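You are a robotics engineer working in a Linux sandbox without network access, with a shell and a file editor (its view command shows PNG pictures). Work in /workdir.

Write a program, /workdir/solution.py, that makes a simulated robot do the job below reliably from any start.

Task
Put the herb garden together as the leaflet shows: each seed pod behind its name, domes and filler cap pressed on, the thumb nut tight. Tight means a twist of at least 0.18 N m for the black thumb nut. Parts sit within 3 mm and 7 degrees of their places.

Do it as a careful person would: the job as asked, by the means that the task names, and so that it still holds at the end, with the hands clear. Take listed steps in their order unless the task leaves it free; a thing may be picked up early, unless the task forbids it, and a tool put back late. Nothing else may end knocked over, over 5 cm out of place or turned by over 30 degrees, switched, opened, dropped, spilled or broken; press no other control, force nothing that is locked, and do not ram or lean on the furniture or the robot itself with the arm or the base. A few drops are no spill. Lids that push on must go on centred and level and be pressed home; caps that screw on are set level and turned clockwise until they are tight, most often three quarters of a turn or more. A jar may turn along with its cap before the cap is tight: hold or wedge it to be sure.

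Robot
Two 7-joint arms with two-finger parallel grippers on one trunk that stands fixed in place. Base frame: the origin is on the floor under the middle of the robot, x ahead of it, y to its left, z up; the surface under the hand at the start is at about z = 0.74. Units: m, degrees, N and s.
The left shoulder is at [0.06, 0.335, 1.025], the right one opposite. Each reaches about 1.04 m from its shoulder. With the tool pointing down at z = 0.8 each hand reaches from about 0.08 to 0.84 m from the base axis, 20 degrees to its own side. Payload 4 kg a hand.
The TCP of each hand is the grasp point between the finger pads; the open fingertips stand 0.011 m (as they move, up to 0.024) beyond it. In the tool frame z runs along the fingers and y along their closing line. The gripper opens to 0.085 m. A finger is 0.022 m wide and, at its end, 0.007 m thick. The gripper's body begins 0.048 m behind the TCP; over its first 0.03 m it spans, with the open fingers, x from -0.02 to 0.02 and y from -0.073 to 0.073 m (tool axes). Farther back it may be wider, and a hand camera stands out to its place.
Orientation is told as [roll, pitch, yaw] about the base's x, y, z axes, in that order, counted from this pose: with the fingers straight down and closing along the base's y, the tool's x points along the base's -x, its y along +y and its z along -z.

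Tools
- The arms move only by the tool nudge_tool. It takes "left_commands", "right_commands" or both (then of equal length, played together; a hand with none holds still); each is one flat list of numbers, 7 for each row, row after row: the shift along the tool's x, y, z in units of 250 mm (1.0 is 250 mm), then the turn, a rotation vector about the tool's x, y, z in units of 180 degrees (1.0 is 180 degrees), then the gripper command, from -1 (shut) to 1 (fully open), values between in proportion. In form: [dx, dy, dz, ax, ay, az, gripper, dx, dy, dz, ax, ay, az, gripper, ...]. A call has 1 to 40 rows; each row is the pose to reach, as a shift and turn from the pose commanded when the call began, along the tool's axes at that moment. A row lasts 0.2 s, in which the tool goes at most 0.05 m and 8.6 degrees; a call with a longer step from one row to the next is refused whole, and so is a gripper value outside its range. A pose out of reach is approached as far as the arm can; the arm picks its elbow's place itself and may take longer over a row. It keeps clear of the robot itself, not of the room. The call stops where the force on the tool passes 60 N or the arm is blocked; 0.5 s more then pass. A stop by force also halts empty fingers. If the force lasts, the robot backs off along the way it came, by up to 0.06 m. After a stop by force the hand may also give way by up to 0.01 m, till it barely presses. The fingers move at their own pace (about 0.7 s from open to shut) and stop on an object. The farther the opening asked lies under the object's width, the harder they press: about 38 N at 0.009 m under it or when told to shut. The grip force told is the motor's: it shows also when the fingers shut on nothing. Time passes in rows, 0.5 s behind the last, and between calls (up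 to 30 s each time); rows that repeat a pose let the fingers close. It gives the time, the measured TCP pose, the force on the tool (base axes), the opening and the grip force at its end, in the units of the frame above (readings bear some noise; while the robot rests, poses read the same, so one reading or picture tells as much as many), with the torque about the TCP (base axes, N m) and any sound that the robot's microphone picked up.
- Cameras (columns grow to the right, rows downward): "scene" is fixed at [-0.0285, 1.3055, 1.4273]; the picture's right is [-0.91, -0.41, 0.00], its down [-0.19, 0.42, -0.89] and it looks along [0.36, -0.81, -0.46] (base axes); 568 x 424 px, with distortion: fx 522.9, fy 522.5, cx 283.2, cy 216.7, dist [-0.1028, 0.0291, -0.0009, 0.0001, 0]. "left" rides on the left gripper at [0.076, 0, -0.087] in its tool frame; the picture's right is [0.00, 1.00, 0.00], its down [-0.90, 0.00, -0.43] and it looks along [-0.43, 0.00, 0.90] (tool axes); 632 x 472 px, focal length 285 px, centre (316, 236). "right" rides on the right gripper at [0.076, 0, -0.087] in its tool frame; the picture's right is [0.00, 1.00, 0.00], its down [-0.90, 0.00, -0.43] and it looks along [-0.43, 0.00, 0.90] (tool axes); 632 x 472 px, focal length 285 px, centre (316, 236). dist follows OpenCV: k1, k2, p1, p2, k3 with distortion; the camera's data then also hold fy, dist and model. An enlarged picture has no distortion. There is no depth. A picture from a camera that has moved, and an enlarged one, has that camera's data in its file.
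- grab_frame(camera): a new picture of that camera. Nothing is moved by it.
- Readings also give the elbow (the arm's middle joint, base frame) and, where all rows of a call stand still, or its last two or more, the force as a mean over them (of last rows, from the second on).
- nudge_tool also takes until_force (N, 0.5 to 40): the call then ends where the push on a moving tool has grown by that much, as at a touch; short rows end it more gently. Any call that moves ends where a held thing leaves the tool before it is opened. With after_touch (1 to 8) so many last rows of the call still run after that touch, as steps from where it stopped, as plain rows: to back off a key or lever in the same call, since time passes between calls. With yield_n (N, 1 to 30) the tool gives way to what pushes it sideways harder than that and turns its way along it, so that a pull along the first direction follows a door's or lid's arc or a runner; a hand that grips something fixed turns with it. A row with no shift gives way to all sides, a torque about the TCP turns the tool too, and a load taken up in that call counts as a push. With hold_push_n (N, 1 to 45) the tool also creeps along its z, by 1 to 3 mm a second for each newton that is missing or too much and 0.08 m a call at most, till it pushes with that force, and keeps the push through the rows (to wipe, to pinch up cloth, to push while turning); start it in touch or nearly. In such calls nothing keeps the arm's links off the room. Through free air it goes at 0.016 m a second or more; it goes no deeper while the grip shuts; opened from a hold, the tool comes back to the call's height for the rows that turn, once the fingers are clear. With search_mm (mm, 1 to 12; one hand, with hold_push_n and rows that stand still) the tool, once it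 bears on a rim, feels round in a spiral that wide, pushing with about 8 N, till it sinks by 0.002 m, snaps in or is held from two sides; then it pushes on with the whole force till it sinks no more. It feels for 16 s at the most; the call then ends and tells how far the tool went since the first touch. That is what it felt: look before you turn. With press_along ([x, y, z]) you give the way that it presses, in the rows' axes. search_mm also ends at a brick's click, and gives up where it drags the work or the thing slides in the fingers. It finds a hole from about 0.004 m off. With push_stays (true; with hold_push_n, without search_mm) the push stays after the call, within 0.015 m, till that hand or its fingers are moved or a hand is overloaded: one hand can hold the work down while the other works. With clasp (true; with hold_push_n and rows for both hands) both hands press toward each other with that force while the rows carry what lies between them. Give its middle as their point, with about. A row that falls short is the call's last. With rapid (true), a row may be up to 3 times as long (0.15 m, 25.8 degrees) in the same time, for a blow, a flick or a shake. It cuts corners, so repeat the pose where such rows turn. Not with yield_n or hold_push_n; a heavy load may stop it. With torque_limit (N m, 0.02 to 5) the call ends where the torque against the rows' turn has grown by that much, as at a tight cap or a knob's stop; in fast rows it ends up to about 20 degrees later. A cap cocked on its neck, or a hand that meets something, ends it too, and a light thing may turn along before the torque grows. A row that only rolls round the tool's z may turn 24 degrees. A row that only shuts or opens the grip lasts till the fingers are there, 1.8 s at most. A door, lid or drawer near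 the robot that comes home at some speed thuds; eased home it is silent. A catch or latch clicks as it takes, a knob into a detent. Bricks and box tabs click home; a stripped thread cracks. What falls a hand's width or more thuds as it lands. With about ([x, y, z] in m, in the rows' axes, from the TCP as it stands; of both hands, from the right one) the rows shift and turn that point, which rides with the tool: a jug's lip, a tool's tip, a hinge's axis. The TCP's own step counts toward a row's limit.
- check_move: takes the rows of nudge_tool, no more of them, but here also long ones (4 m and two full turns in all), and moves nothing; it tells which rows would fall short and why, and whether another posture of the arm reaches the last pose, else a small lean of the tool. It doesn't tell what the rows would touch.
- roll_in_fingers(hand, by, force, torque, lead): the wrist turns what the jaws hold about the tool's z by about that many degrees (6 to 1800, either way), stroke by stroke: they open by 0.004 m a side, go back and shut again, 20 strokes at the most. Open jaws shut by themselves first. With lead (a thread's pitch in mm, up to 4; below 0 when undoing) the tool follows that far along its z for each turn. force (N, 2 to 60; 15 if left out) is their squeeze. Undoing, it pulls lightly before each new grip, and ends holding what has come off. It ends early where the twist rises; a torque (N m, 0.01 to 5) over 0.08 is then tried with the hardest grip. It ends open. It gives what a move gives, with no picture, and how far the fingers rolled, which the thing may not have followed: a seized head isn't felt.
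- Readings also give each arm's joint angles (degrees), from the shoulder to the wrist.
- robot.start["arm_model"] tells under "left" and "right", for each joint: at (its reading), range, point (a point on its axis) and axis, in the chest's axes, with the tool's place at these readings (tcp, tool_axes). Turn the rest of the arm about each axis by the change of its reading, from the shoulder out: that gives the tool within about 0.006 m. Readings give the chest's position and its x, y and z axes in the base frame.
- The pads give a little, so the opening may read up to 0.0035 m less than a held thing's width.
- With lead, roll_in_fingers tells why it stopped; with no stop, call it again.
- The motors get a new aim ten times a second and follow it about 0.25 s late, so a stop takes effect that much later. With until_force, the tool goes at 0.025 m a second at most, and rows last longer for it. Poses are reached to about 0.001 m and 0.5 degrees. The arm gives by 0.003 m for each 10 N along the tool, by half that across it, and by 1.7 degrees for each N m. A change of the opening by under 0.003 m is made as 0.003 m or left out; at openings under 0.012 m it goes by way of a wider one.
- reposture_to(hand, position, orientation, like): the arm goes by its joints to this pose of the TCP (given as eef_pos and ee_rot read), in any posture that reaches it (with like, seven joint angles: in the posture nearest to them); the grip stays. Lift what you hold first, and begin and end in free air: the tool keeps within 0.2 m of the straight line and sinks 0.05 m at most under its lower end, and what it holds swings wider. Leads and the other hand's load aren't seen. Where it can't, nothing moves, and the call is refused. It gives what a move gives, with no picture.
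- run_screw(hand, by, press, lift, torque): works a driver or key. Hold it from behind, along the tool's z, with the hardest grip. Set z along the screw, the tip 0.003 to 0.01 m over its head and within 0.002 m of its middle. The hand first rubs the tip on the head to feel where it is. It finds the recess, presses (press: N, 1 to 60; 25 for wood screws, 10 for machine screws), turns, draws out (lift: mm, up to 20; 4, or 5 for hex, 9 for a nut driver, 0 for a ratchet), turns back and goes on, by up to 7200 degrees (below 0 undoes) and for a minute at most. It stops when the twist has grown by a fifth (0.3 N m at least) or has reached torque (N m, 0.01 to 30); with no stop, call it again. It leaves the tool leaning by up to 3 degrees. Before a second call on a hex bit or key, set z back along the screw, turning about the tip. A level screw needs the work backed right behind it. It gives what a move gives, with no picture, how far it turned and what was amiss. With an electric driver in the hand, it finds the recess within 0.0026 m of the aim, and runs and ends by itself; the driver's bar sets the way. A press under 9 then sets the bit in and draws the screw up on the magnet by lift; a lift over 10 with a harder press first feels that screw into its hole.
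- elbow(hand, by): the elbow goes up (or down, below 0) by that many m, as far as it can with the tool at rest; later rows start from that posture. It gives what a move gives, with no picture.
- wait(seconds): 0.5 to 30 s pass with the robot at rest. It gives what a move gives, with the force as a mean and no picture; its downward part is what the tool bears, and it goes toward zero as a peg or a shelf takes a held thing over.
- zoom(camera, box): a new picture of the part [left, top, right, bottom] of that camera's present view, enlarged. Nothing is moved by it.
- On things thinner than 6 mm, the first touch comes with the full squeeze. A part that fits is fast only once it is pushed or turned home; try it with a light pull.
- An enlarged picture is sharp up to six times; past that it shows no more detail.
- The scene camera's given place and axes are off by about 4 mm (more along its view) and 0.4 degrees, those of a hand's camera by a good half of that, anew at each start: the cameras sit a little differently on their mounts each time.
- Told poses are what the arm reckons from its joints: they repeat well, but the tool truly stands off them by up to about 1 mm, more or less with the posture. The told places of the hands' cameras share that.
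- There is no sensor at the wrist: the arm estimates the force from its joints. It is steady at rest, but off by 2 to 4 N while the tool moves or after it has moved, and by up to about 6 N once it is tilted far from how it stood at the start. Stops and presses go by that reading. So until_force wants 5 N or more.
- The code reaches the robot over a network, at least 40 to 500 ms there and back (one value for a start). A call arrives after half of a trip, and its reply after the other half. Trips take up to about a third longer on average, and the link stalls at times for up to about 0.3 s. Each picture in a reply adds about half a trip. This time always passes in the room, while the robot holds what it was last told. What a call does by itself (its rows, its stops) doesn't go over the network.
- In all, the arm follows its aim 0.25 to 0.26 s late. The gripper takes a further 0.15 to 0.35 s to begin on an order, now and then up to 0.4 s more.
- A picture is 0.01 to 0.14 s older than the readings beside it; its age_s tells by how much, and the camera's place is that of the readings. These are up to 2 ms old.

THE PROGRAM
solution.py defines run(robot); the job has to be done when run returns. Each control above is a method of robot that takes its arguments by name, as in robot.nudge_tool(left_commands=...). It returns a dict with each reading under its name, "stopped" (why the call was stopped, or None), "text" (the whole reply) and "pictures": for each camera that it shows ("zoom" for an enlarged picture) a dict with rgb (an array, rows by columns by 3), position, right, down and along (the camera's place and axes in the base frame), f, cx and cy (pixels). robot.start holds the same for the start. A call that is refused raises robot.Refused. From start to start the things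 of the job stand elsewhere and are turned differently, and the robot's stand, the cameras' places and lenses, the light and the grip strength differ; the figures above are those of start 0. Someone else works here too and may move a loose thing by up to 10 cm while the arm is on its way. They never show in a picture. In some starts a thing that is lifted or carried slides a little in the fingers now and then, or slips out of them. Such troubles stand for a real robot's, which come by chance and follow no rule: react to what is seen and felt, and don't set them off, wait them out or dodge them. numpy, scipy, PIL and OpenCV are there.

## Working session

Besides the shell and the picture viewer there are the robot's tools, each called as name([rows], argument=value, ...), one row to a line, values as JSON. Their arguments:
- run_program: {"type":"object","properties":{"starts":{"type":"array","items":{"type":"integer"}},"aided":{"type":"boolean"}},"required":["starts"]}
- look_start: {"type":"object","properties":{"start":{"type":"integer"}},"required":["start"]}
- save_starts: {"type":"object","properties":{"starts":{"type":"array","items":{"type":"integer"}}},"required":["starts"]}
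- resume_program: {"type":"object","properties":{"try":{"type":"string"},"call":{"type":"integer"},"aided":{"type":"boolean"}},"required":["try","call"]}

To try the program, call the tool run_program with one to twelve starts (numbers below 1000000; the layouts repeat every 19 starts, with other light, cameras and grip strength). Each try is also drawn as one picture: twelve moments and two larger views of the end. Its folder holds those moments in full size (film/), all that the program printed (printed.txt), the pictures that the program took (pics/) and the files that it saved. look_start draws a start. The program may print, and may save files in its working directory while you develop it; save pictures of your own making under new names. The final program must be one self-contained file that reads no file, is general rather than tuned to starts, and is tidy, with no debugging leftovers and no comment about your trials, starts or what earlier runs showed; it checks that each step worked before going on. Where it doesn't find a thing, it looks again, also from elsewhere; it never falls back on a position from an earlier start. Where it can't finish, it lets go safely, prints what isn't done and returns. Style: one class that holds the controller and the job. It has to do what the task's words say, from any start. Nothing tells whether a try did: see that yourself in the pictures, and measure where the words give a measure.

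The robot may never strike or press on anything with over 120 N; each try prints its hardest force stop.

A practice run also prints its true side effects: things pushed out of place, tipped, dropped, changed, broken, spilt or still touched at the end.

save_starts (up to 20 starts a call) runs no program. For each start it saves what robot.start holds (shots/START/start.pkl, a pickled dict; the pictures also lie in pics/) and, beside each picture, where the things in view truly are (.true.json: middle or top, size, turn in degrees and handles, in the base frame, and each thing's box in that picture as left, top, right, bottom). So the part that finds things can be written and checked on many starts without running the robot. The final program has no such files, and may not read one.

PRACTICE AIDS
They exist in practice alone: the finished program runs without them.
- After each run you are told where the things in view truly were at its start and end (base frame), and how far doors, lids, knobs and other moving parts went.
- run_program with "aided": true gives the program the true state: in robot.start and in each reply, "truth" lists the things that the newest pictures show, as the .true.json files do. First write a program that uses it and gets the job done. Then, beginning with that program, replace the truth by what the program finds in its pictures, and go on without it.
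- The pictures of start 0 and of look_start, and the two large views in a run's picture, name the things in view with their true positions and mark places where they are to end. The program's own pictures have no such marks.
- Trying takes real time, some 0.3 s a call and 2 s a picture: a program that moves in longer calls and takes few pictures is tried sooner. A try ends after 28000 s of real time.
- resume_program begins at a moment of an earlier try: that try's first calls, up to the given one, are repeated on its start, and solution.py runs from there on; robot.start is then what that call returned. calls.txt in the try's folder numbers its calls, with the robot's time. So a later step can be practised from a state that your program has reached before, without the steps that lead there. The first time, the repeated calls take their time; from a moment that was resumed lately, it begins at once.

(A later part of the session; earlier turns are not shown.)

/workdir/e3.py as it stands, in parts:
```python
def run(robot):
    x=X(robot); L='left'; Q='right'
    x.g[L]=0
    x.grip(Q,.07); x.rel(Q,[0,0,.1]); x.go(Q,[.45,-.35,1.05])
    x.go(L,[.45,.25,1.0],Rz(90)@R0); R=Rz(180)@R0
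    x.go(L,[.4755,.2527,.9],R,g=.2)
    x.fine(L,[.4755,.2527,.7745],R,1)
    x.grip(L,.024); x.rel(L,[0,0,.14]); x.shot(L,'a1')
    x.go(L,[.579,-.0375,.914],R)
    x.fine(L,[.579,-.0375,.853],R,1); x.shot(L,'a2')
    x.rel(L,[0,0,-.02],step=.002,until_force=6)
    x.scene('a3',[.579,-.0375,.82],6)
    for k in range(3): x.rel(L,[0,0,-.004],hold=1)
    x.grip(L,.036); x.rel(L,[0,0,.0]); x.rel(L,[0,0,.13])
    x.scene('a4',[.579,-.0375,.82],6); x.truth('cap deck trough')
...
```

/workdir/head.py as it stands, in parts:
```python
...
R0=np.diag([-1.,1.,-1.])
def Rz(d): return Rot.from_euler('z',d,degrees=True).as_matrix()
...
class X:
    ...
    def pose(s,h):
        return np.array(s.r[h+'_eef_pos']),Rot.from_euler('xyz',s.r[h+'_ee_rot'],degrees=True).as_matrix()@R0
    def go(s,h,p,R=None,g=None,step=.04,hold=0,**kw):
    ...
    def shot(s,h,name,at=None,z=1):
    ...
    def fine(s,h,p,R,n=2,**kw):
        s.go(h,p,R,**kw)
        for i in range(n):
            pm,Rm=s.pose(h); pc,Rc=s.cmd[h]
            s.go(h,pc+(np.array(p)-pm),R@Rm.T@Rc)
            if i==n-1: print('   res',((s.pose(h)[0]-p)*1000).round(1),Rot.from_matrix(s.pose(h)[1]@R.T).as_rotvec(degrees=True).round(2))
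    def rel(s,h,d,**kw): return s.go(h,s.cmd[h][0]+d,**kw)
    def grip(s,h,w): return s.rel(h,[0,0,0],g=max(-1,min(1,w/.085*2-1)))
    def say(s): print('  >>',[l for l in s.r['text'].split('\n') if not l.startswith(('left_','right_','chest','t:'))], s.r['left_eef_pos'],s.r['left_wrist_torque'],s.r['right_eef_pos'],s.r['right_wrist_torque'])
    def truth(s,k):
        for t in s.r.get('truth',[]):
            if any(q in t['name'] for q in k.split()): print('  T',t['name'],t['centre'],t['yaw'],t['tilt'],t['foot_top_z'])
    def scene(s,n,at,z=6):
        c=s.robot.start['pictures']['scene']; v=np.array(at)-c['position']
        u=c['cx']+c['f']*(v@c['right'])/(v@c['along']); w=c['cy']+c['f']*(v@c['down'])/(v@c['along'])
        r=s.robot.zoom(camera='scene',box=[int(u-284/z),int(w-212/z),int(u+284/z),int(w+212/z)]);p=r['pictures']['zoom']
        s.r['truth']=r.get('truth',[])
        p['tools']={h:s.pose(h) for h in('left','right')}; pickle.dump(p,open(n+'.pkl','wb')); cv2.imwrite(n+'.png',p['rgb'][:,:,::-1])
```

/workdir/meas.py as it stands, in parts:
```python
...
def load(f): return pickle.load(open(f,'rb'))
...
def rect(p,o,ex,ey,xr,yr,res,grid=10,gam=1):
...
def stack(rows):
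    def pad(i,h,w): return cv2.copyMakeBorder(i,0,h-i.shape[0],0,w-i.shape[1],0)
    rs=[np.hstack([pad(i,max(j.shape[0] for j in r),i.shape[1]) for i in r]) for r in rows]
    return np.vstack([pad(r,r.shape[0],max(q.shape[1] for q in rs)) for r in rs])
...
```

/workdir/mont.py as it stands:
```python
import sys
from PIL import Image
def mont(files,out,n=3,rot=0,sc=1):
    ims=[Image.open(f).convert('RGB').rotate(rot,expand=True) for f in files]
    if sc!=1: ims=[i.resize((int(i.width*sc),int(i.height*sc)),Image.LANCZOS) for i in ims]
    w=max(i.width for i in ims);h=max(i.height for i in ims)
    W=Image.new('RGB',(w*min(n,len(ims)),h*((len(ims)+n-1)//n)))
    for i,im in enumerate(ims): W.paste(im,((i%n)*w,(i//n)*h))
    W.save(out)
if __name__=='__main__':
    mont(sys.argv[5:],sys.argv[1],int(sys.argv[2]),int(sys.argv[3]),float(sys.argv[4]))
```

View /workdir/v/a.png

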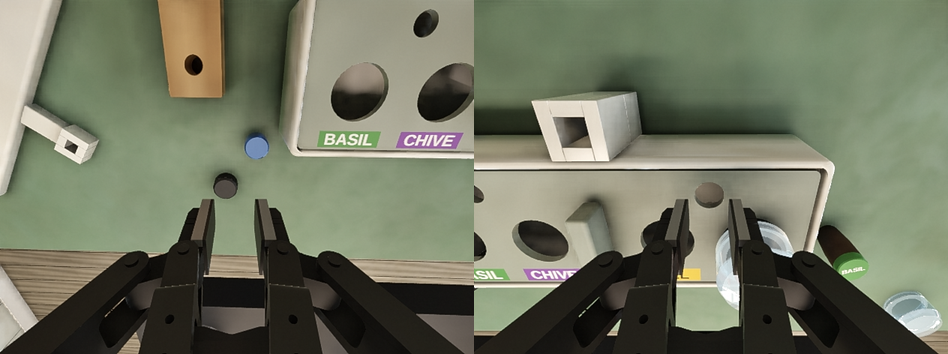

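```bash
cd /workdir; python3 -c "
from meas import *
import glob
rows=[]
for R,h in (('runs/006_start22','left'),('runs/006_start5','right')):
  r=[]
  for i in (1,2,3,4):
    p=load(f'{R}/a{i}.pkl'); t,M=p['tools'][h]
    r.append(rect(p,t,M[:,1] if i<4 else M[:,0],-M[:,2],(-110,125),(-35,215),.5,10,.5))
  rows.append(r)
cv2.imwrite('v/a.png',stack(rows))
"
```

```text
(no output)
```

View /workdir/v/a.png

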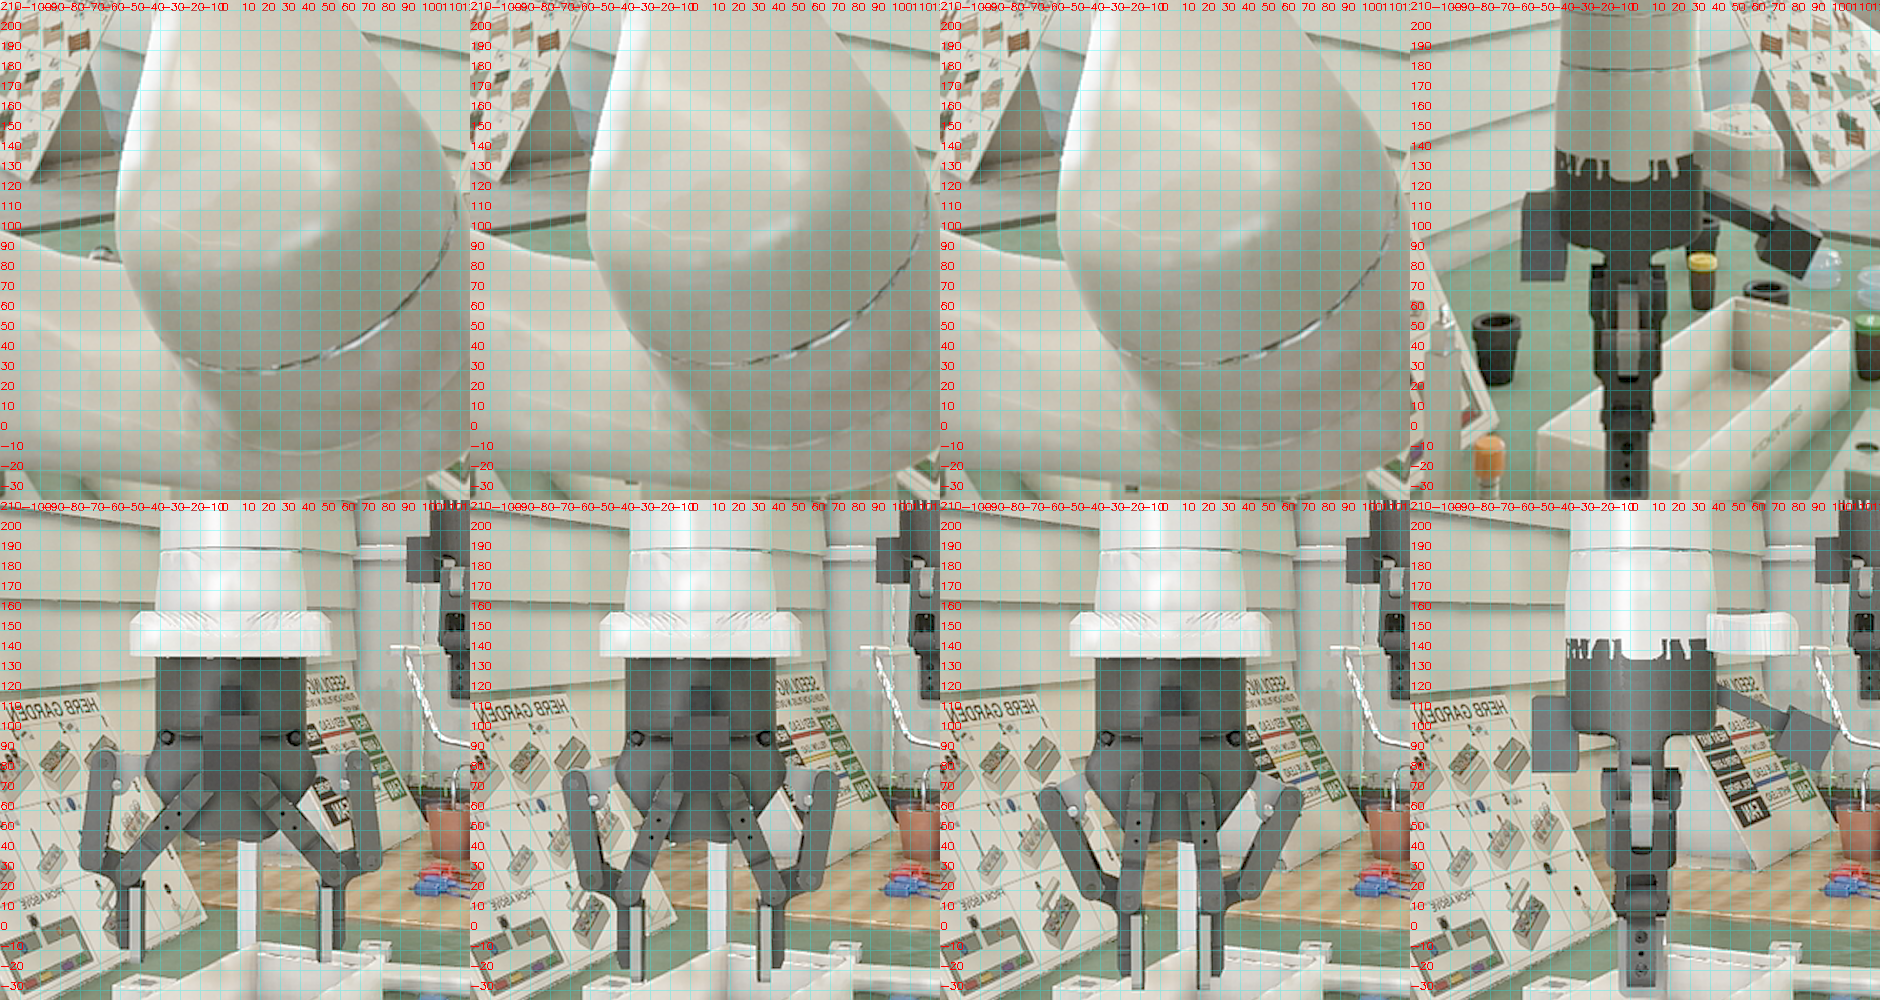

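```bash
cd /workdir; python3 - <<'EOF'
s=open('head.py').read()
s=s.replace("c=s.robot.start['pictures']['scene']; v","c=s.sc=getattr(s,'sc',None) or s.robot.grab_frame(camera='scene')['pictures']['scene']; v")
s=s.replace("        r=s.robot.zoom(camera='scene'","        u=np.clip(u,284/z+1,567-284/z); w=np.clip(w,212/z+1,423-212/z)\n        r=s.robot.zoom(camera='scene'")
open('head.py','w').write(s)
s=open('e3.py').read()
s=s.replace("x.go(L,[.4755,.2527,.9],R,g=.2)","x.go(L,[.4755,.2527,.9],g=.2)").replace("[.4755,.2527,.7745],R,1","[.4755,.2527,.7745],Rz(90)@R0,1")
s+='''
    x.rel(L,[0,0,0],hold=3,hold_push_n=12); x.cmd[L]=x.pose(L)
    x.grip(L,.04); x.rel(L,[0,0,.11]); x.shot(L,'b2'); x.truth('post trough')
'''
open('e3.py','w').write(s)
EOF
cat head.py e3.py > solution.py
```

```text
(no output)
```

resume_program(try="runs/004_start3", call=65, aided=true)

```text
start 3: the program ran to its end; ended at 191 s after 54 calls; force stops 0; side effects: none; picture: runs/007_start3/film.png
truly, at the start (base frame, m): herb trough middle [0.563, 0.045, 0.776], turned -90.0 degrees; grey planter deck middle [0.394, 0.053, 0.755], turned -84.0 degrees; net basket middle [0.414, -0.497, 0.768], turned 133.0 degrees; green basil pod middle [0.488, -0.174, 0.767], turned -73.0 degrees; net basket middle [0.783, 0.015, 0.768], turned 66.0 degrees; purple chive pod middle [0.339, -0.206, 0.767], turned -31.0 degrees; net basket middle [0.769, -0.368, 0.768], turned 70.0 degrees; yellow dill pod middle [0.706, -0.251, 0.767], turned -107.0 degrees; net basket middle [0.607, -0.2, 0.768], turned -134.0 degrees; red thyme pod middle [0.47, -0.283, 0.767], turned 131.0 degrees; orange dipstick middle [0.623, 0.239, 0.775], turned -139.0 degrees; lamp post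 middle [0.62, 0.295, 0.836], turned -90.0 degrees; white lamp hood middle [0.502, 0.483, 0.75], turned 143.0 degrees; clear dome middle [0.359, -0.314, 0.758], turned -65.0 degrees; clear dome middle [0.455, -0.368, 0.758], turned 50.0 degrees; clear dome middle [0.546, -0.373, 0.758], turned -101.0 degrees
truly, at the end (base frame, m): herb trough middle [0.564, 0.044, 0.776], turned -90.0 degrees; grey planter deck middle [0.546, 0.045, 0.819], turned -90.0 degrees; net basket middle [0.414, -0.497, 0.768], turned 133.0 degrees; green basil pod middle [0.488, -0.174, 0.767], turned -73.0 degrees; net basket middle [0.783, 0.015, 0.768], turned 66.0 degrees; purple chive pod middle [0.339, -0.206, 0.767], turned -31.0 degrees; net basket middle [0.769, -0.368, 0.768], turned 70.0 degrees; yellow dill pod middle [0.706, -0.251, 0.767], turned -107.0 degrees; net basket middle [0.538, -0.07, 0.798], turned -136.0 degrees; red thyme pod middle [0.538, -0.069, 0.813], turned 131.0 degrees; orange dipstick middle [0.637, 0.242, 0.75], turned -91.0 degrees; lamp post middle [0.624, 0.045, 0.86], turned -90.0 degrees; white lamp hood middle [0.502, 0.483, 0.75], turned 143.0 degrees; clear dome middle [0.359, -0.314, 0.758], turned -65.0 degrees; clear dome middle [0.455, -0.368, 0.758], turned 50.0 degrees; clear dome middle [0.538, -0.07, 0.837], turned -104.0 degrees
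r [ 0.5372 -0.0697  0.8483] F [0.6, -0.5, 2.8] gap 0.0699 0.1  t 103.5 rt 8 []
l [0.4759 0.252  0.8995] F [-0.3, 1.5, -0.3] gap 0.0517 0.0  t 113.1 rt 22 []
   res [ 0.5 -0.8 -0.1] [-0.2 -0.2 -0.2]
l [0.4757 0.2524 0.7741] F [-0.9, 1.1, -1.3] gap 0.0269 17.5  t 117.7 rt 30 []
   res [ 0.  -0.4 -0.4] [0.1 0.2 0.3]
l [ 0.5795 -0.0379  0.8366] F [-1.3, 1.7, 1.6] gap 0.0269 17.2 d): the force on the tool changed by as much as was asked; the  t 131.1 rt 59 []
l [ 0.5797 -0.038   0.8365] F [-1.5, 2.0, 5.3] gap 0.0269 17.3  t 133.6 rt 70 []
l [ 0.5798 -0.038   0.8364] F [-3.1, 3.0, 10.8] gap 0.0269 17.2  t 134.8 rt 74 []
l [ 0.5799 -0.0381  0.8361] F [-4.6, 4.4, 16.1] gap 0.0269 17.0  t 136.1 rt 78 []
l [ 0.5803 -0.0386  0.8356] F [-2.2, 0.2, -0.4] gap 0.0357 0.1  t 138.0 rt 83 []
  T herb trough [0.564, 0.044, 0.776] -90.0 0 [0.74, 0.812]
  T grey planter deck [0.546, 0.045, 0.819] -90.0 0 [0.804, 0.834]
   res [ 3.1 -0.1 12.2] [ 1.6  -0.7  -0.01]
l [0.6262 0.2393 0.8299] F [-2.7, -0.3, 36.1] gap 0.0212 17.2  t 149.2 rt 108 []
l [0.6204 0.2385 0.8802] F [-0.2, 0.2, -0.4] gap 0.0185 0.1 ): the held thing left the tool; the commanded pose is now the  t 150.7 rt 112 []
   res [ 0.  -0.1  0.6] [ 0.2 -0.1  0. ]
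l [0.58   0.1274 0.8341] F [-0.7, -0.2, 0.3] gap 0.0185 0.0 d): the force on the tool changed by as much as was asked; the  t 161.3 rt 137 []
l [0.58   0.1274 0.8341] F [-0.7, -0.3, -0.7] gap 0.0363 0.1  t 162.9 rt 143 []
  T orange dipstick [0.637, 0.242, 0.75] -91.0 85 [0.732, 0.767]
l [0.6201 0.2952 0.9782] F [-0.5, 0.8, -2.0] gap 0.0424 0.0  t 167.9 rt 154 []
   res [-0.5 -0.2 -0.3] [0.2 0.  0. ]
l [0.6196 0.2947 0.8949] F [-1.3, 1.8, -0.5] gap 0.0181 44.9  t 172.3 rt 164 []
  T lamp post [0.62, 0.296, 0.922] -90.0 0 [0.831, 1.012]
   res [-0.3  0.5  0. ] [-0.  -0.1 -0.1]
l [0.6237 0.0444 0.9188] F [-1.4, -0.1, -0.1] gap 0.0181 45.3 d): the force on the tool changed by as much as was asked; the  t 184.0 rt 202 []
  T herb trough [0.564, 0.044, 0.776] -90.0 0 [0.74, 0.812]
  T lamp post [0.624, 0.045, 0.861] -90.0 0 [0.77, 0.951]
l [0.6239 0.0442 0.9188] F [-3.8, 1.6, 12.4] gap 0.0181 45.3  t 186.3 rt 212 []
l [0.6238 0.0443 0.9188] F [-1.2, 0.3, -1.0] gap 0.0399 0.0  t 188.2 rt 217 []
  T herb trough [0.564, 0.044, 0.776] -90.0 0 [0.74, 0.812]
  T lamp post [0.624, 0.045, 0.86] -90.0 0 [0.77, 0.951]
```

```bash
cd /workdir; R=$(ls -d runs/* | tail -1); echo $R; head -12 $R/printed.txt | cut -c1-200; python3 mont.py v/a.png 4 0 .75 $R/[ab]?.png; tail -1 $R/calls.txt
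```

```text
runs/007_start3
r [ 0.5372 -0.0697  0.8483] F [0.6, -0.5, 2.8] gap 0.0699 0.1  t 103.5 rt 8 []
l [0.4759 0.252  0.8995] F [-0.3, 1.5, -0.3] gap 0.0517 0.0  t 113.1 rt 22 []
   res [ 0.5 -0.8 -0.1] [-0.2 -0.2 -0.2]
l [0.4757 0.2524 0.7741] F [-0.9, 1.1, -1.3] gap 0.0269 17.5  t 117.7 rt 30 []
   res [ 0.  -0.4 -0.4] [0.1 0.2 0.3]
l [ 0.5795 -0.0379  0.8366] F [-1.3, 1.7, 1.6] gap 0.0269 17.2 d): the force on the tool changed by as much as was asked; the  t 131.1 rt 59 []
l [ 0.5797 -0.038   0.8365] F [-1.5, 2.0, 5.3] gap 0.0269 17.3  t 133.6 rt 70 []
l [ 0.5798 -0.038   0.8364] F [-3.1, 3.0, 10.8] gap 0.0269 17.2  t 134.8 rt 74 []
l [ 0.5799 -0.0381  0.8361] F [-4.6, 4.4, 16.1] gap 0.0269 17.0  t 136.1 rt 78 []
l [ 0.5803 -0.0386  0.8356] F [-2.2, 0.2, -0.4] gap 0.0357 0.1  t 138.0 rt 83 []
  T herb trough [0.564, 0.044, 0.776] -90.0 0 [0.74, 0.812]
  T grey planter deck [0.546, 0.045, 0.819] -90.0 0 [0.804, 0.834]
119 190.2 s grab_frame
```

View /workdir/v/a.png

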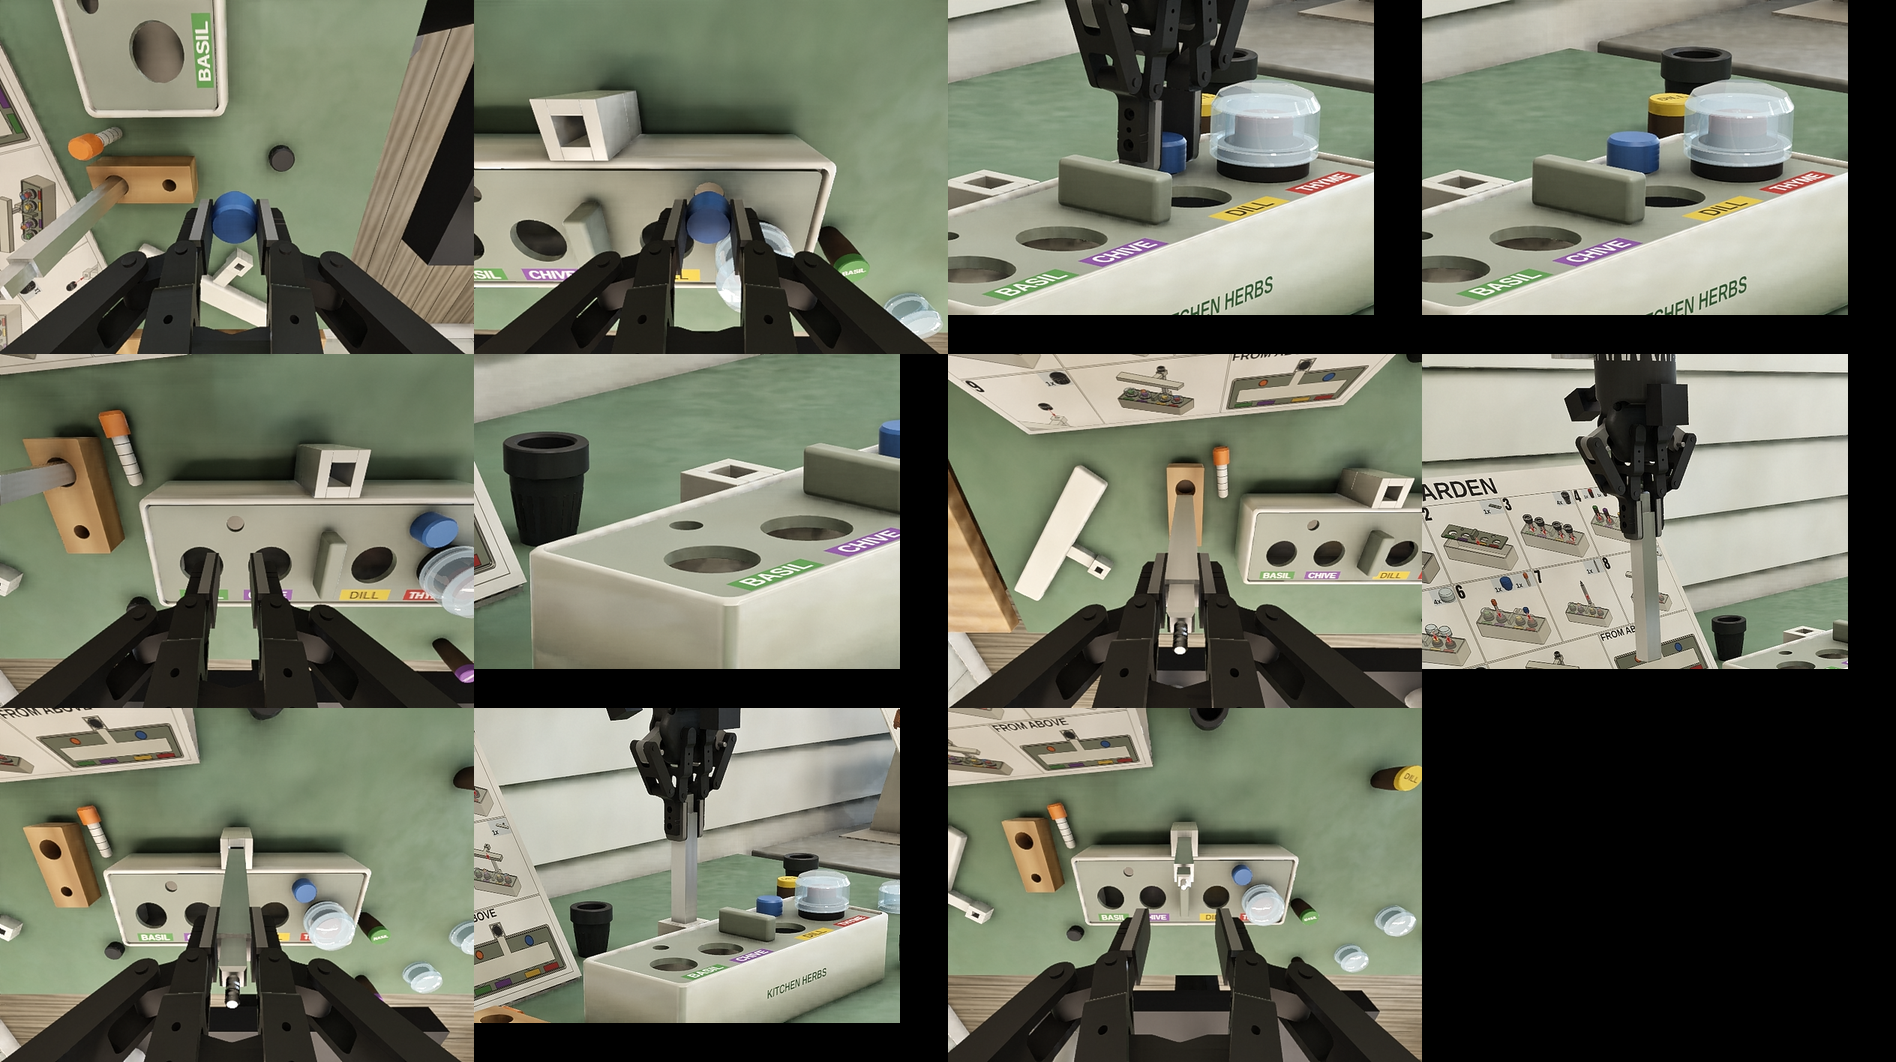

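```bash
cd /workdir; cat > e5.py <<'EOF'
def run(robot):
    x=X(robot); L='left'; Q='right'
    x.g[L]=0; R=Rz(180)@R0
    x.go(L,[.58,-.038,1.0],R,g=-1); x.go(L,[.58,-.038,.858],R)
    x.rel(L,[0,0,-.02],step=.002,until_force=6)
    for k in range(4): x.rel(L,[0,0,-.003],hold=1)
    x.rel(L,[0,0,.17]); 
    x.go(L,[.5,.3,1.0],Rz(110)@R0); Rh=Rz(53.4)@R0
    x.go(L,[.502,.483,.9],Rh,g=0)
    x.fine(L,[.502,.483,.7665],Rh,1)
    x.grip(L,.012); x.rel(L,[0,0,.23]); x.shot(L,'a1'); x.truth('hood')
    x.go(L,[.578,.045,.9965],R)
    x.fine(L,[.578,.045,.984],R,1); x.shot(L,'a2')
    x.scene('a3',[.6,.045,.94],4); x.truth('hood post')
    x.rel(L,[0,0,-.045],step=.003,until_force=6)
    x.scene('a4',[.6,.045,.94],4); x.truth('hood post')
    x.rel(L,[0,0,-.004],hold=1)
    x.grip(L,.04); x.rel(L,[0,0,.05]); x.shot(L,'a5'); x.truth('hood post')
    x.go(L,[.4206,.2709,.99],Rz(120)@R0,g=.2)
    x.fine(L,[.4206,.2709,.767],Rz(120)@R0,1)
    x.grip(L,.026); x.rel(L,[0,0,.225]); 
    x.go(L,[.624,.045,.992],R)
    x.fine(L,[.624,.045,.984],R,1); x.shot(L,'a6')
    x.rel(L,[0,0,-.02],step=.002,until_force=5)
    x.scene('a7',[.624,.045,.95],6); x.truth('hood post nut')
    for k in range(2):
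        x.r=robot.roll_in_fingers(hand=L,by=720,lead=1.0,torque=.25,force=20); x.say(); print(x.r['t'],x.r['left_finger_gap'],time.time()-T0)
        x.scene('a%d'%(8+k),[.624,.045,.95],6); x.truth('hood post nut')
EOF
cat head.py e5.py > solution.py
```

```text
(no output)
```

resume_program(try="runs/007_start3", call=119, aided=true)

```text
start 3: the program ran to its end; ended at 283 s after 42 calls; force stops 0; side effects: none; picture: runs/008_start3/film.png
truly, at the start (base frame, m): herb trough middle [0.563, 0.045, 0.776], turned -90.0 degrees; grey planter deck middle [0.394, 0.053, 0.755], turned -84.0 degrees; net basket middle [0.414, -0.497, 0.768], turned 133.0 degrees; green basil pod middle [0.488, -0.174, 0.767], turned -73.0 degrees; net basket middle [0.783, 0.015, 0.768], turned 66.0 degrees; purple chive pod middle [0.339, -0.206, 0.767], turned -31.0 degrees; net basket middle [0.769, -0.368, 0.768], turned 70.0 degrees; yellow dill pod middle [0.706, -0.251, 0.767], turned -107.0 degrees; net basket middle [0.607, -0.2, 0.768], turned -134.0 degrees; red thyme pod middle [0.47, -0.283, 0.767], turned 131.0 degrees; orange dipstick middle [0.623, 0.239, 0.775], turned -139.0 degrees; lamp post middle [0.62, 0.295, 0.836], turned -90.0 degrees; white lamp hood middle [0.502, 0.483, 0.75], turned 143.0 degrees; clear dome middle [0.359, -0.314, 0.758], turned -65.0 degrees; clear dome middle [0.455, -0.368, 0.758], turned 50.0 degrees; clear dome middle [0.546, -0.373, 0.758], turned -101.0 degrees
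truly, at the end (base frame, m): herb trough middle [0.564, 0.044, 0.776], turned -90.0 degrees; grey planter deck middle [0.546, 0.045, 0.819], turned -90.0 degrees; net basket middle [0.414, -0.497, 0.768], turned 133.0 degrees; green basil pod middle [0.488, -0.174, 0.767], turned -73.0 degrees; net basket middle [0.783, 0.015, 0.768], turned 66.0 degrees; purple chive pod middle [0.339, -0.206, 0.767], turned -31.0 degrees; net basket middle [0.769, -0.368, 0.768], turned 70.0 degrees; yellow dill pod middle [0.706, -0.251, 0.767], turned -107.0 degrees; net basket middle [0.538, -0.07, 0.798], turned -136.0 degrees; red thyme pod middle [0.538, -0.069, 0.813], turned 131.0 degrees; orange dipstick middle [0.637, 0.242, 0.75], turned -91.0 degrees; lamp post middle [0.623, 0.045, 0.861], turned -90.0 degrees; white lamp hood middle [0.575, 0.046, 0.927], turned -90.0 degrees; clear dome middle [0.359, -0.314, 0.758], turned -65.0 degrees; clear dome middle [0.455, -0.368, 0.758], turned 50.0 degrees; clear dome middle [0.538, -0.07, 0.837], turned -104.0 degrees
 asked; the c t 196.5 rt 193 []
l [ 0.5809 -0.0383  0.8507] F [-2.9, 2.4, 3.2] gap 0.0 34.8  t 197.8 rt 197 []
l [ 0.581  -0.0384  0.8506] F [-4.1, 3.5, 7.4] gap 0.0 35.0  t 199.1 rt 202 []
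l [ 0.5811 -0.0385  0.8505] F [-5.3, 4.3, 11.3] gap 0.0 34.8  t 200.4 rt 206 []
l [ 0.581  -0.0386  0.8504] F [-3.9, 4.6, 15.0] gap 0.0 35.2  t 201.8 rt 210 []
l [0.501  0.4829 0.9   ] F [-0.7, -0.1, -1.5] gap 0.0428 0.0  t 208.9 rt 225 []
   res [-0.8 -0.2 -0.2] [-0.26 -0.18  0.1 ]
l [0.5024 0.4835 0.7665] F [-1.4, 0.7, -0.3] gap 0.0239 44.9  t 214.1 rt 235 []
  T white lamp hood [0.502, 0.483, 0.98] 143.0 0 [0.97, 0.99]
   res [-0.6  0.4  0.2] [ 0.1 -0.1  0.3]
  T lamp post [0.625, 0.045, 0.86] -90.0 0 [0.77, 0.951]
  T white lamp hood [0.579, 0.046, 0.968] -90.0 0 [0.957, 0.979]
l [0.5784 0.0454 0.9464] F [-0.6, -0.4, 0.2] gap 0.0239 44.5 d): the force on the tool changed by as much as was asked; the  t 230.8 rt 275 []
  T lamp post [0.625, 0.045, 0.861] -90.0 1 [0.77, 0.951]
  T white lamp hood [0.58, 0.046, 0.93] -90.0 0 [0.919, 0.941]
l [0.579  0.0451 0.9461] F [-1.2, 0.1, 4.9] gap 0.0239 44.8  t 232.7 rt 281 []
l [0.5785 0.0452 0.946 ] F [0.1, 0.2, -1.5] gap 0.0399 0.1  t 234.6 rt 285 []
  T lamp post [0.623, 0.045, 0.861] -90.0 1 [0.77, 0.951]
  T white lamp hood [0.575, 0.045, 0.928] -90.0 4 [0.914, 0.942]
l [0.4217 0.27   0.9898] F [-1.0, 0.3, -0.4] gap 0.0512 0.0  t 239.7 rt 293 []
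   res [-0.2  0.   0. ] [ 0.04  0.14 -0.3 ]
l [0.4204 0.2709 0.767 ] F [1.0, 1.7, -0.3] gap 0.0296 16.5  t 245.2 rt 302 []
   res [0.1 0.  0. ] [ 0.2 -0.1  0.2]
l [0.6242 0.0447 0.9777] F [-1.9, 1.9, -0.8] gap 0.0296 16.7 ): the force on the tool changed by as much as was asked; the c t 255.1 rt 325 []
  T lamp post [0.623, 0.045, 0.861] -90.0 1 [0.77, 0.951]
  T white lamp hood [0.575, 0.045, 0.928] -90.0 4 [0.913, 0.942]
  >> ['heard: thud', 'fingers rolled: 200.0', 'strokes: 2', 'stopped: the grip shut on nothing'] [0.6258, 0.0447, 0.9749] [-0.27, -0.22, 0.09] [0.4516, -0.3496, 1.0422] [0.25, 0.15, 0.11]
279.4 0.0 380.7745397090912
  T lamp post [0.623, 0.045, 0.861] -90.0 1 [0.77, 0.951]
  T white lamp hood [0.575, 0.046, 0.927] -90.0 4 [0.912, 0.942]
  >> ['fingers rolled: 0.0', 'strokes: 0', 'stopped: the jaws are shut, and hold nothing'] [0.6258, 0.0447, 0.9749] [-0.25, -0.24, 0.09] [0.4516, -0.3496, 1.0422] [0.25, 0.15, 0.1]
282.4 0.0 387.2676181793213
  T lamp post [0.623, 0.045, 0.861] -90.0 1 [0.77, 0.951]
  T white lamp hood [0.575, 0.046, 0.927] -90.0 4 [0.912, 0.942]
```

```bash
cd /workdir; R=$(ls -d runs/* | tail -1); echo $R; head -12 $R/printed.txt | cut -c1-200; python3 mont.py v/a.png 3 0 .75 $R/[ab]?.png; tail -4 $R/calls.txt
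```

```text
runs/008_start3
l [ 0.5813 -0.0379  1.    ] F [-0.4, 0.3, -0.6] gap 0.0 35.9  t 192.3 rt 183 []
l [ 0.5808 -0.0382  0.8508] F [-1.8, 1.9, -0.5] gap 0.0 35.4 ): the force on the tool changed by as much as was asked; the c t 196.5 rt 193 []
l [ 0.5809 -0.0383  0.8507] F [-2.9, 2.4, 3.2] gap 0.0 34.8  t 197.8 rt 197 []
l [ 0.581  -0.0384  0.8506] F [-4.1, 3.5, 7.4] gap 0.0 35.0  t 199.1 rt 202 []
l [ 0.5811 -0.0385  0.8505] F [-5.3, 4.3, 11.3] gap 0.0 34.8  t 200.4 rt 206 []
l [ 0.581  -0.0386  0.8504] F [-3.9, 4.6, 15.0] gap 0.0 35.2  t 201.8 rt 210 []
l [0.501  0.4829 0.9   ] F [-0.7, -0.1, -1.5] gap 0.0428 0.0  t 208.9 rt 225 []
   res [-0.8 -0.2 -0.2] [-0.26 -0.18  0.1 ]
l [0.5024 0.4835 0.7665] F [-1.4, 0.7, -0.3] gap 0.0239 44.9  t 214.1 rt 235 []
  T white lamp hood [0.502, 0.483, 0.98] 143.0 0 [0.97, 0.99]
   res [-0.6  0.4  0.2] [ 0.1 -0.1  0.3]
  T lamp post [0.625, 0.045, 0.86] -90.0 0 [0.77, 0.951]
158 279.4 s roll_in_fingers
159 279.8 s zoom
160 282.4 s roll_in_fingers
161 282.8 s zoom
```

View /workdir/v/a.png

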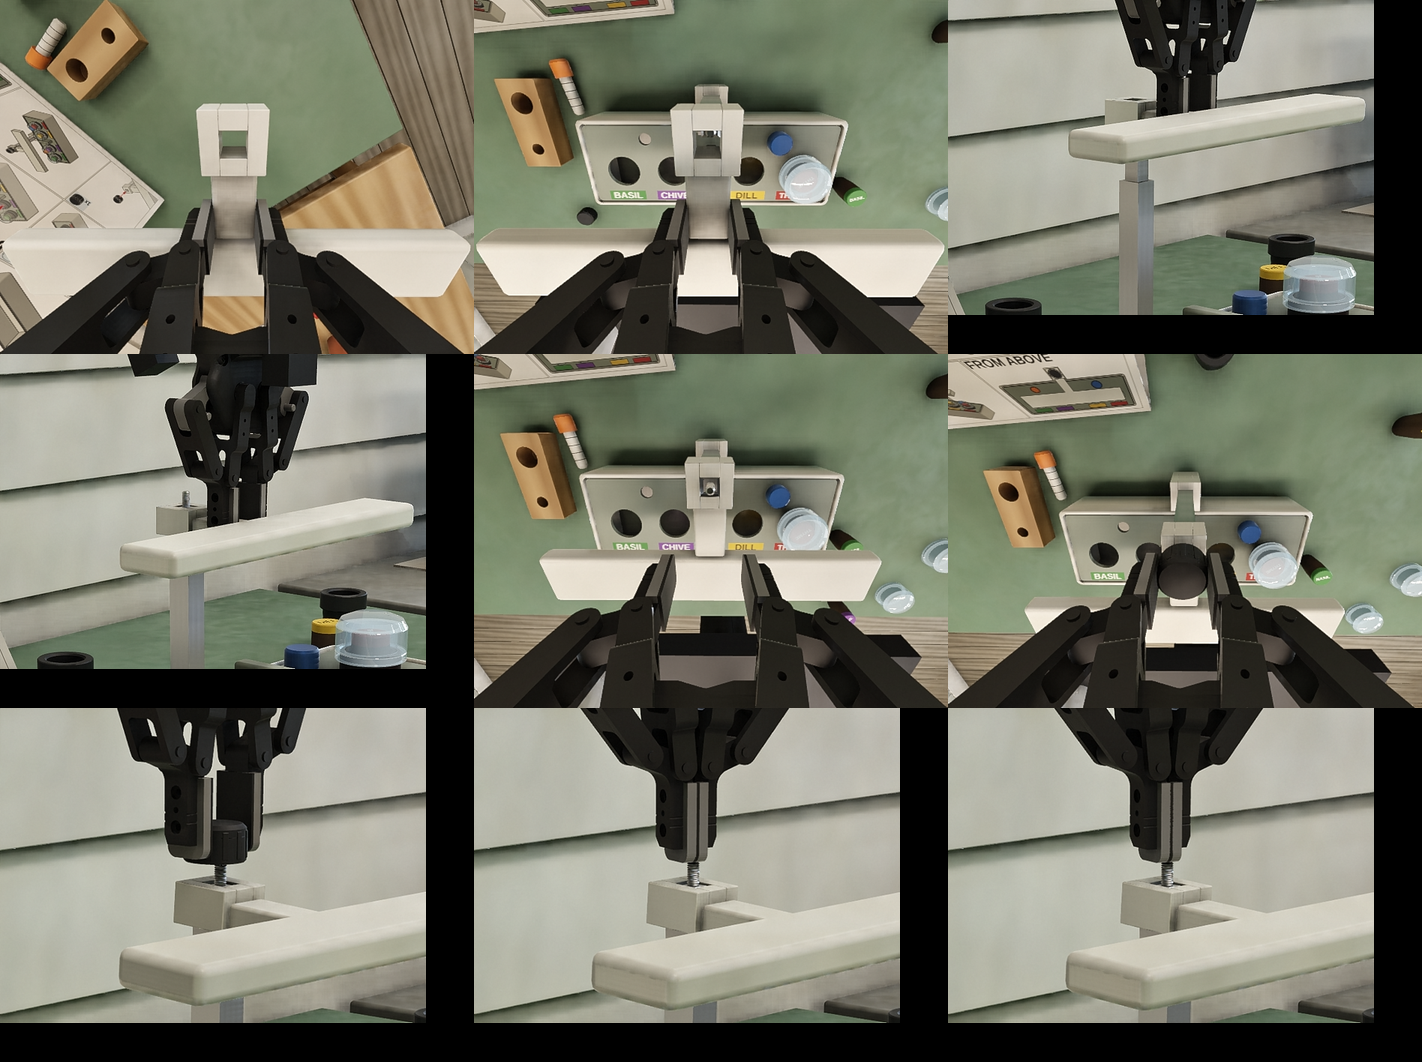

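```bash
cd /workdir; sed -n '150,157p' runs/008_start3/calls.txt; grep -n "^15[0-7] " runs/008_start3/calls.txt; cat > e6.py <<'EOF'
def run(robot):
    x=X(robot); L='left'; Q='right'
    x.g[L]=.026/.085*2-1; R=Rz(270)@R0
    x.go(L,[.622,.0452,.986],R)
    x.fine(L,[.622,.0452,.984],R,1)
    x.rel(L,[0,0,-.02],step=.002,until_force=5)
    x.scene('a1',[.624,.045,.95],6); x.truth('hood post nut')
    def turn(deg,**kw):
        n=int(abs(deg)/20); rows=[]
        for k in range(1,n+1): rows+=[0,0,0,0,0,deg*k/n/180,x.g[L]]
        x.r=robot.nudge_tool(left_commands=rows,**kw); x.say(); print(x.r['t'],x.r['left_ee_rot'],x.r['left_ft_force'],x.r['left_joint angles'][6]); x.cmd[L]=x.pose(L)
    turn(100,hold_push_n=5,torque_limit=.3)
    turn(160,hold_push_n=5,torque_limit=.3)
    x.scene('a2',[.624,.045,.95],6); x.truth('hood post nut')
    x.r=robot.roll_in_fingers(hand=L,by=1080,lead=2.0,torque=.3,force=20); x.say(); print(x.r['t'],x.r['left_finger_gap'],time.time()-T0)
    x.scene('a3',[.624,.045,.95],6); x.truth('hood post nut')
EOF
cat head.py e6.py > solution.py
```

```text
150 245.2 s nudge_tool
151 247.3 s nudge_tool
152 250.0 s nudge_tool
153 251.1 s nudge_tool
154 252.2 s nudge_tool
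155 252.6 s grab_frame
156 255.1 s nudge_tool
157 255.5 s zoom
150:150 245.2 s nudge_tool
151:151 247.3 s nudge_tool
152:152 250.0 s nudge_tool
153:153 251.1 s nudge_tool
154:154 252.2 s nudge_tool
155:155 252.6 s grab_frame
156:156 255.1 s nudge_tool
157:157 255.5 s zoom
```

resume_program(try="runs/008_start3", call=154, aided=true)

```text
start 3: the program ran to its end; ended at 295 s after 11 calls; force stops 0; side effects: none; picture: runs/009_start3/film.png
truly, at the start (base frame, m): herb trough middle [0.563, 0.045, 0.776], turned -90.0 degrees; grey planter deck middle [0.394, 0.053, 0.755], turned -84.0 degrees; net basket middle [0.414, -0.497, 0.768], turned 133.0 degrees; green basil pod middle [0.488, -0.174, 0.767], turned -73.0 degrees; net basket middle [0.783, 0.015, 0.768], turned 66.0 degrees; purple chive pod middle [0.339, -0.206, 0.767], turned -31.0 degrees; net basket middle [0.769, -0.368, 0.768], turned 70.0 degrees; yellow dill pod middle [0.706, -0.251, 0.767], turned -107.0 degrees; net basket middle [0.607, -0.2, 0.768], turned -134.0 degrees; red thyme pod middle [0.47, -0.283, 0.767], turned 131.0 degrees; orange dipstick middle [0.623, 0.239, 0.775], turned -139.0 degrees; lamp post middle [0.62, 0.295, 0.836], turned -90.0 degrees; white lamp hood middle [0.502, 0.483, 0.75], turned 143.0 degrees; clear dome middle [0.359, -0.314, 0.758], turned -65.0 degrees; clear dome middle [0.455, -0.368, 0.758], turned 50.0 degrees; clear dome middle [0.546, -0.373, 0.758], turned -101.0 degrees
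truly, at the end (base frame, m): herb trough middle [0.564, 0.044, 0.776], turned -90.0 degrees; grey planter deck middle [0.546, 0.045, 0.819], turned -90.0 degrees; net basket middle [0.414, -0.497, 0.768], turned 133.0 degrees; green basil pod middle [0.488, -0.174, 0.767], turned -73.0 degrees; net basket middle [0.783, 0.015, 0.768], turned 66.0 degrees; purple chive pod middle [0.339, -0.206, 0.767], turned -31.0 degrees; net basket middle [0.769, -0.368, 0.768], turned 70.0 degrees; yellow dill pod middle [0.706, -0.251, 0.767], turned -107.0 degrees; net basket middle [0.538, -0.07, 0.798], turned -136.0 degrees; red thyme pod middle [0.538, -0.069, 0.813], turned 131.0 degrees; orange dipstick middle [0.637, 0.242, 0.75], turned -91.0 degrees; lamp post middle [0.623, 0.045, 0.861], turned -90.0 degrees; white lamp hood middle [0.575, 0.047, 0.933], turned -90.0 degrees; clear dome middle [0.359, -0.314, 0.758], turned -65.0 degrees; clear dome middle [0.455, -0.368, 0.758], turned 50.0 degrees; clear dome middle [0.538, -0.07, 0.837], turned -104.0 degrees
   res [ 0.3 -0.4  0. ] [0.1 0.1 0. ]
l [0.6223 0.0446 0.9749] F [-0.7, -0.4, 0.8] gap 0.0265 0.5 ): the force on the tool changed by as much as was asked; the c t 260.0 rt 155 []
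  T lamp post [0.623, 0.045, 0.861] -90.0 1 [0.77, 0.951]
  T white lamp hood [0.574, 0.045, 0.933] -90.0 14 [0.909, 0.958]
  >> ["left joints allow a turn about the tool's z of: [210.0, -170.0]"] [0.6228, 0.0446, 0.9765] [0.01, -0.24, 0.15] [0.4513, -0.3497, 1.0424] [0.02, 0.16, 0.11]
266.5 [0.3, 0.2, 170.1] [-0.9, -1.0, 4.6] -19.0
  >> ["left joints allow a turn about the tool's z of: [190.0, -190.0]", 'stopped in row 2 (left hand): the held thing left the tool; the commanded pose is now the measured one'] [0.6222, 0.0442, 0.9734] [-0.09, -0.12, 0.16] [0.4513, -0.3497, 1.0424] [0.01, 0.16, 0.11]
268.4 [0.1, 0.1, 148.0] [-0.5, -0.4, 0.9] 1.7
  T lamp post [0.623, 0.046, 0.861] -90.0 2 [0.77, 0.952]
  T white lamp hood [0.575, 0.047, 0.934] -90.0 6 [0.912, 0.956]
  >> ['fingers rolled: 3.0', 'strokes: 3', 'stopped: it turns too hard, or the strokes slip, at about 0.02 N m'] [0.6218, 0.0434, 0.9745] [-0.1, -0.23, 0.23] [0.4514, -0.3496, 1.0424] [-0.01, 0.11, 0.1]
293.8 0.0128 255.55526733398438
  T lamp post [0.623, 0.045, 0.861] -90.0 1 [0.77, 0.952]
  T white lamp hood [0.575, 0.047, 0.933] -90.0 6 [0.915, 0.951]
```

```bash
cd /workdir; R=$(ls -d runs/* | tail -1); echo $R; head -5 $R/printed.txt | cut -c1-200; python3 mont.py v/a.png 3 0 .75 $R/[ab]?.png; tail -4 $R/calls.txt
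```

```text
runs/009_start3
   res [ 0.3 -0.4  0. ] [0.1 0.1 0. ]
l [0.6223 0.0446 0.9749] F [-0.7, -0.4, 0.8] gap 0.0265 0.5 ): the force on the tool changed by as much as was asked; the c t 260.0 rt 155 []
  T lamp post [0.623, 0.045, 0.861] -90.0 1 [0.77, 0.951]
  T white lamp hood [0.574, 0.045, 0.933] -90.0 14 [0.909, 0.958]
  >> ["left joints allow a turn about the tool's z of: [210.0, -170.0]"] [0.6228, 0.0446, 0.9765] [0.01, -0.24, 0.15] [0.4513, -0.3497, 1.0424] [0.02, 0.16, 0.11]
162 268.4 s nudge_tool
163 268.8 s zoom
164 293.8 s roll_in_fingers
165 294.2 s zoom
```

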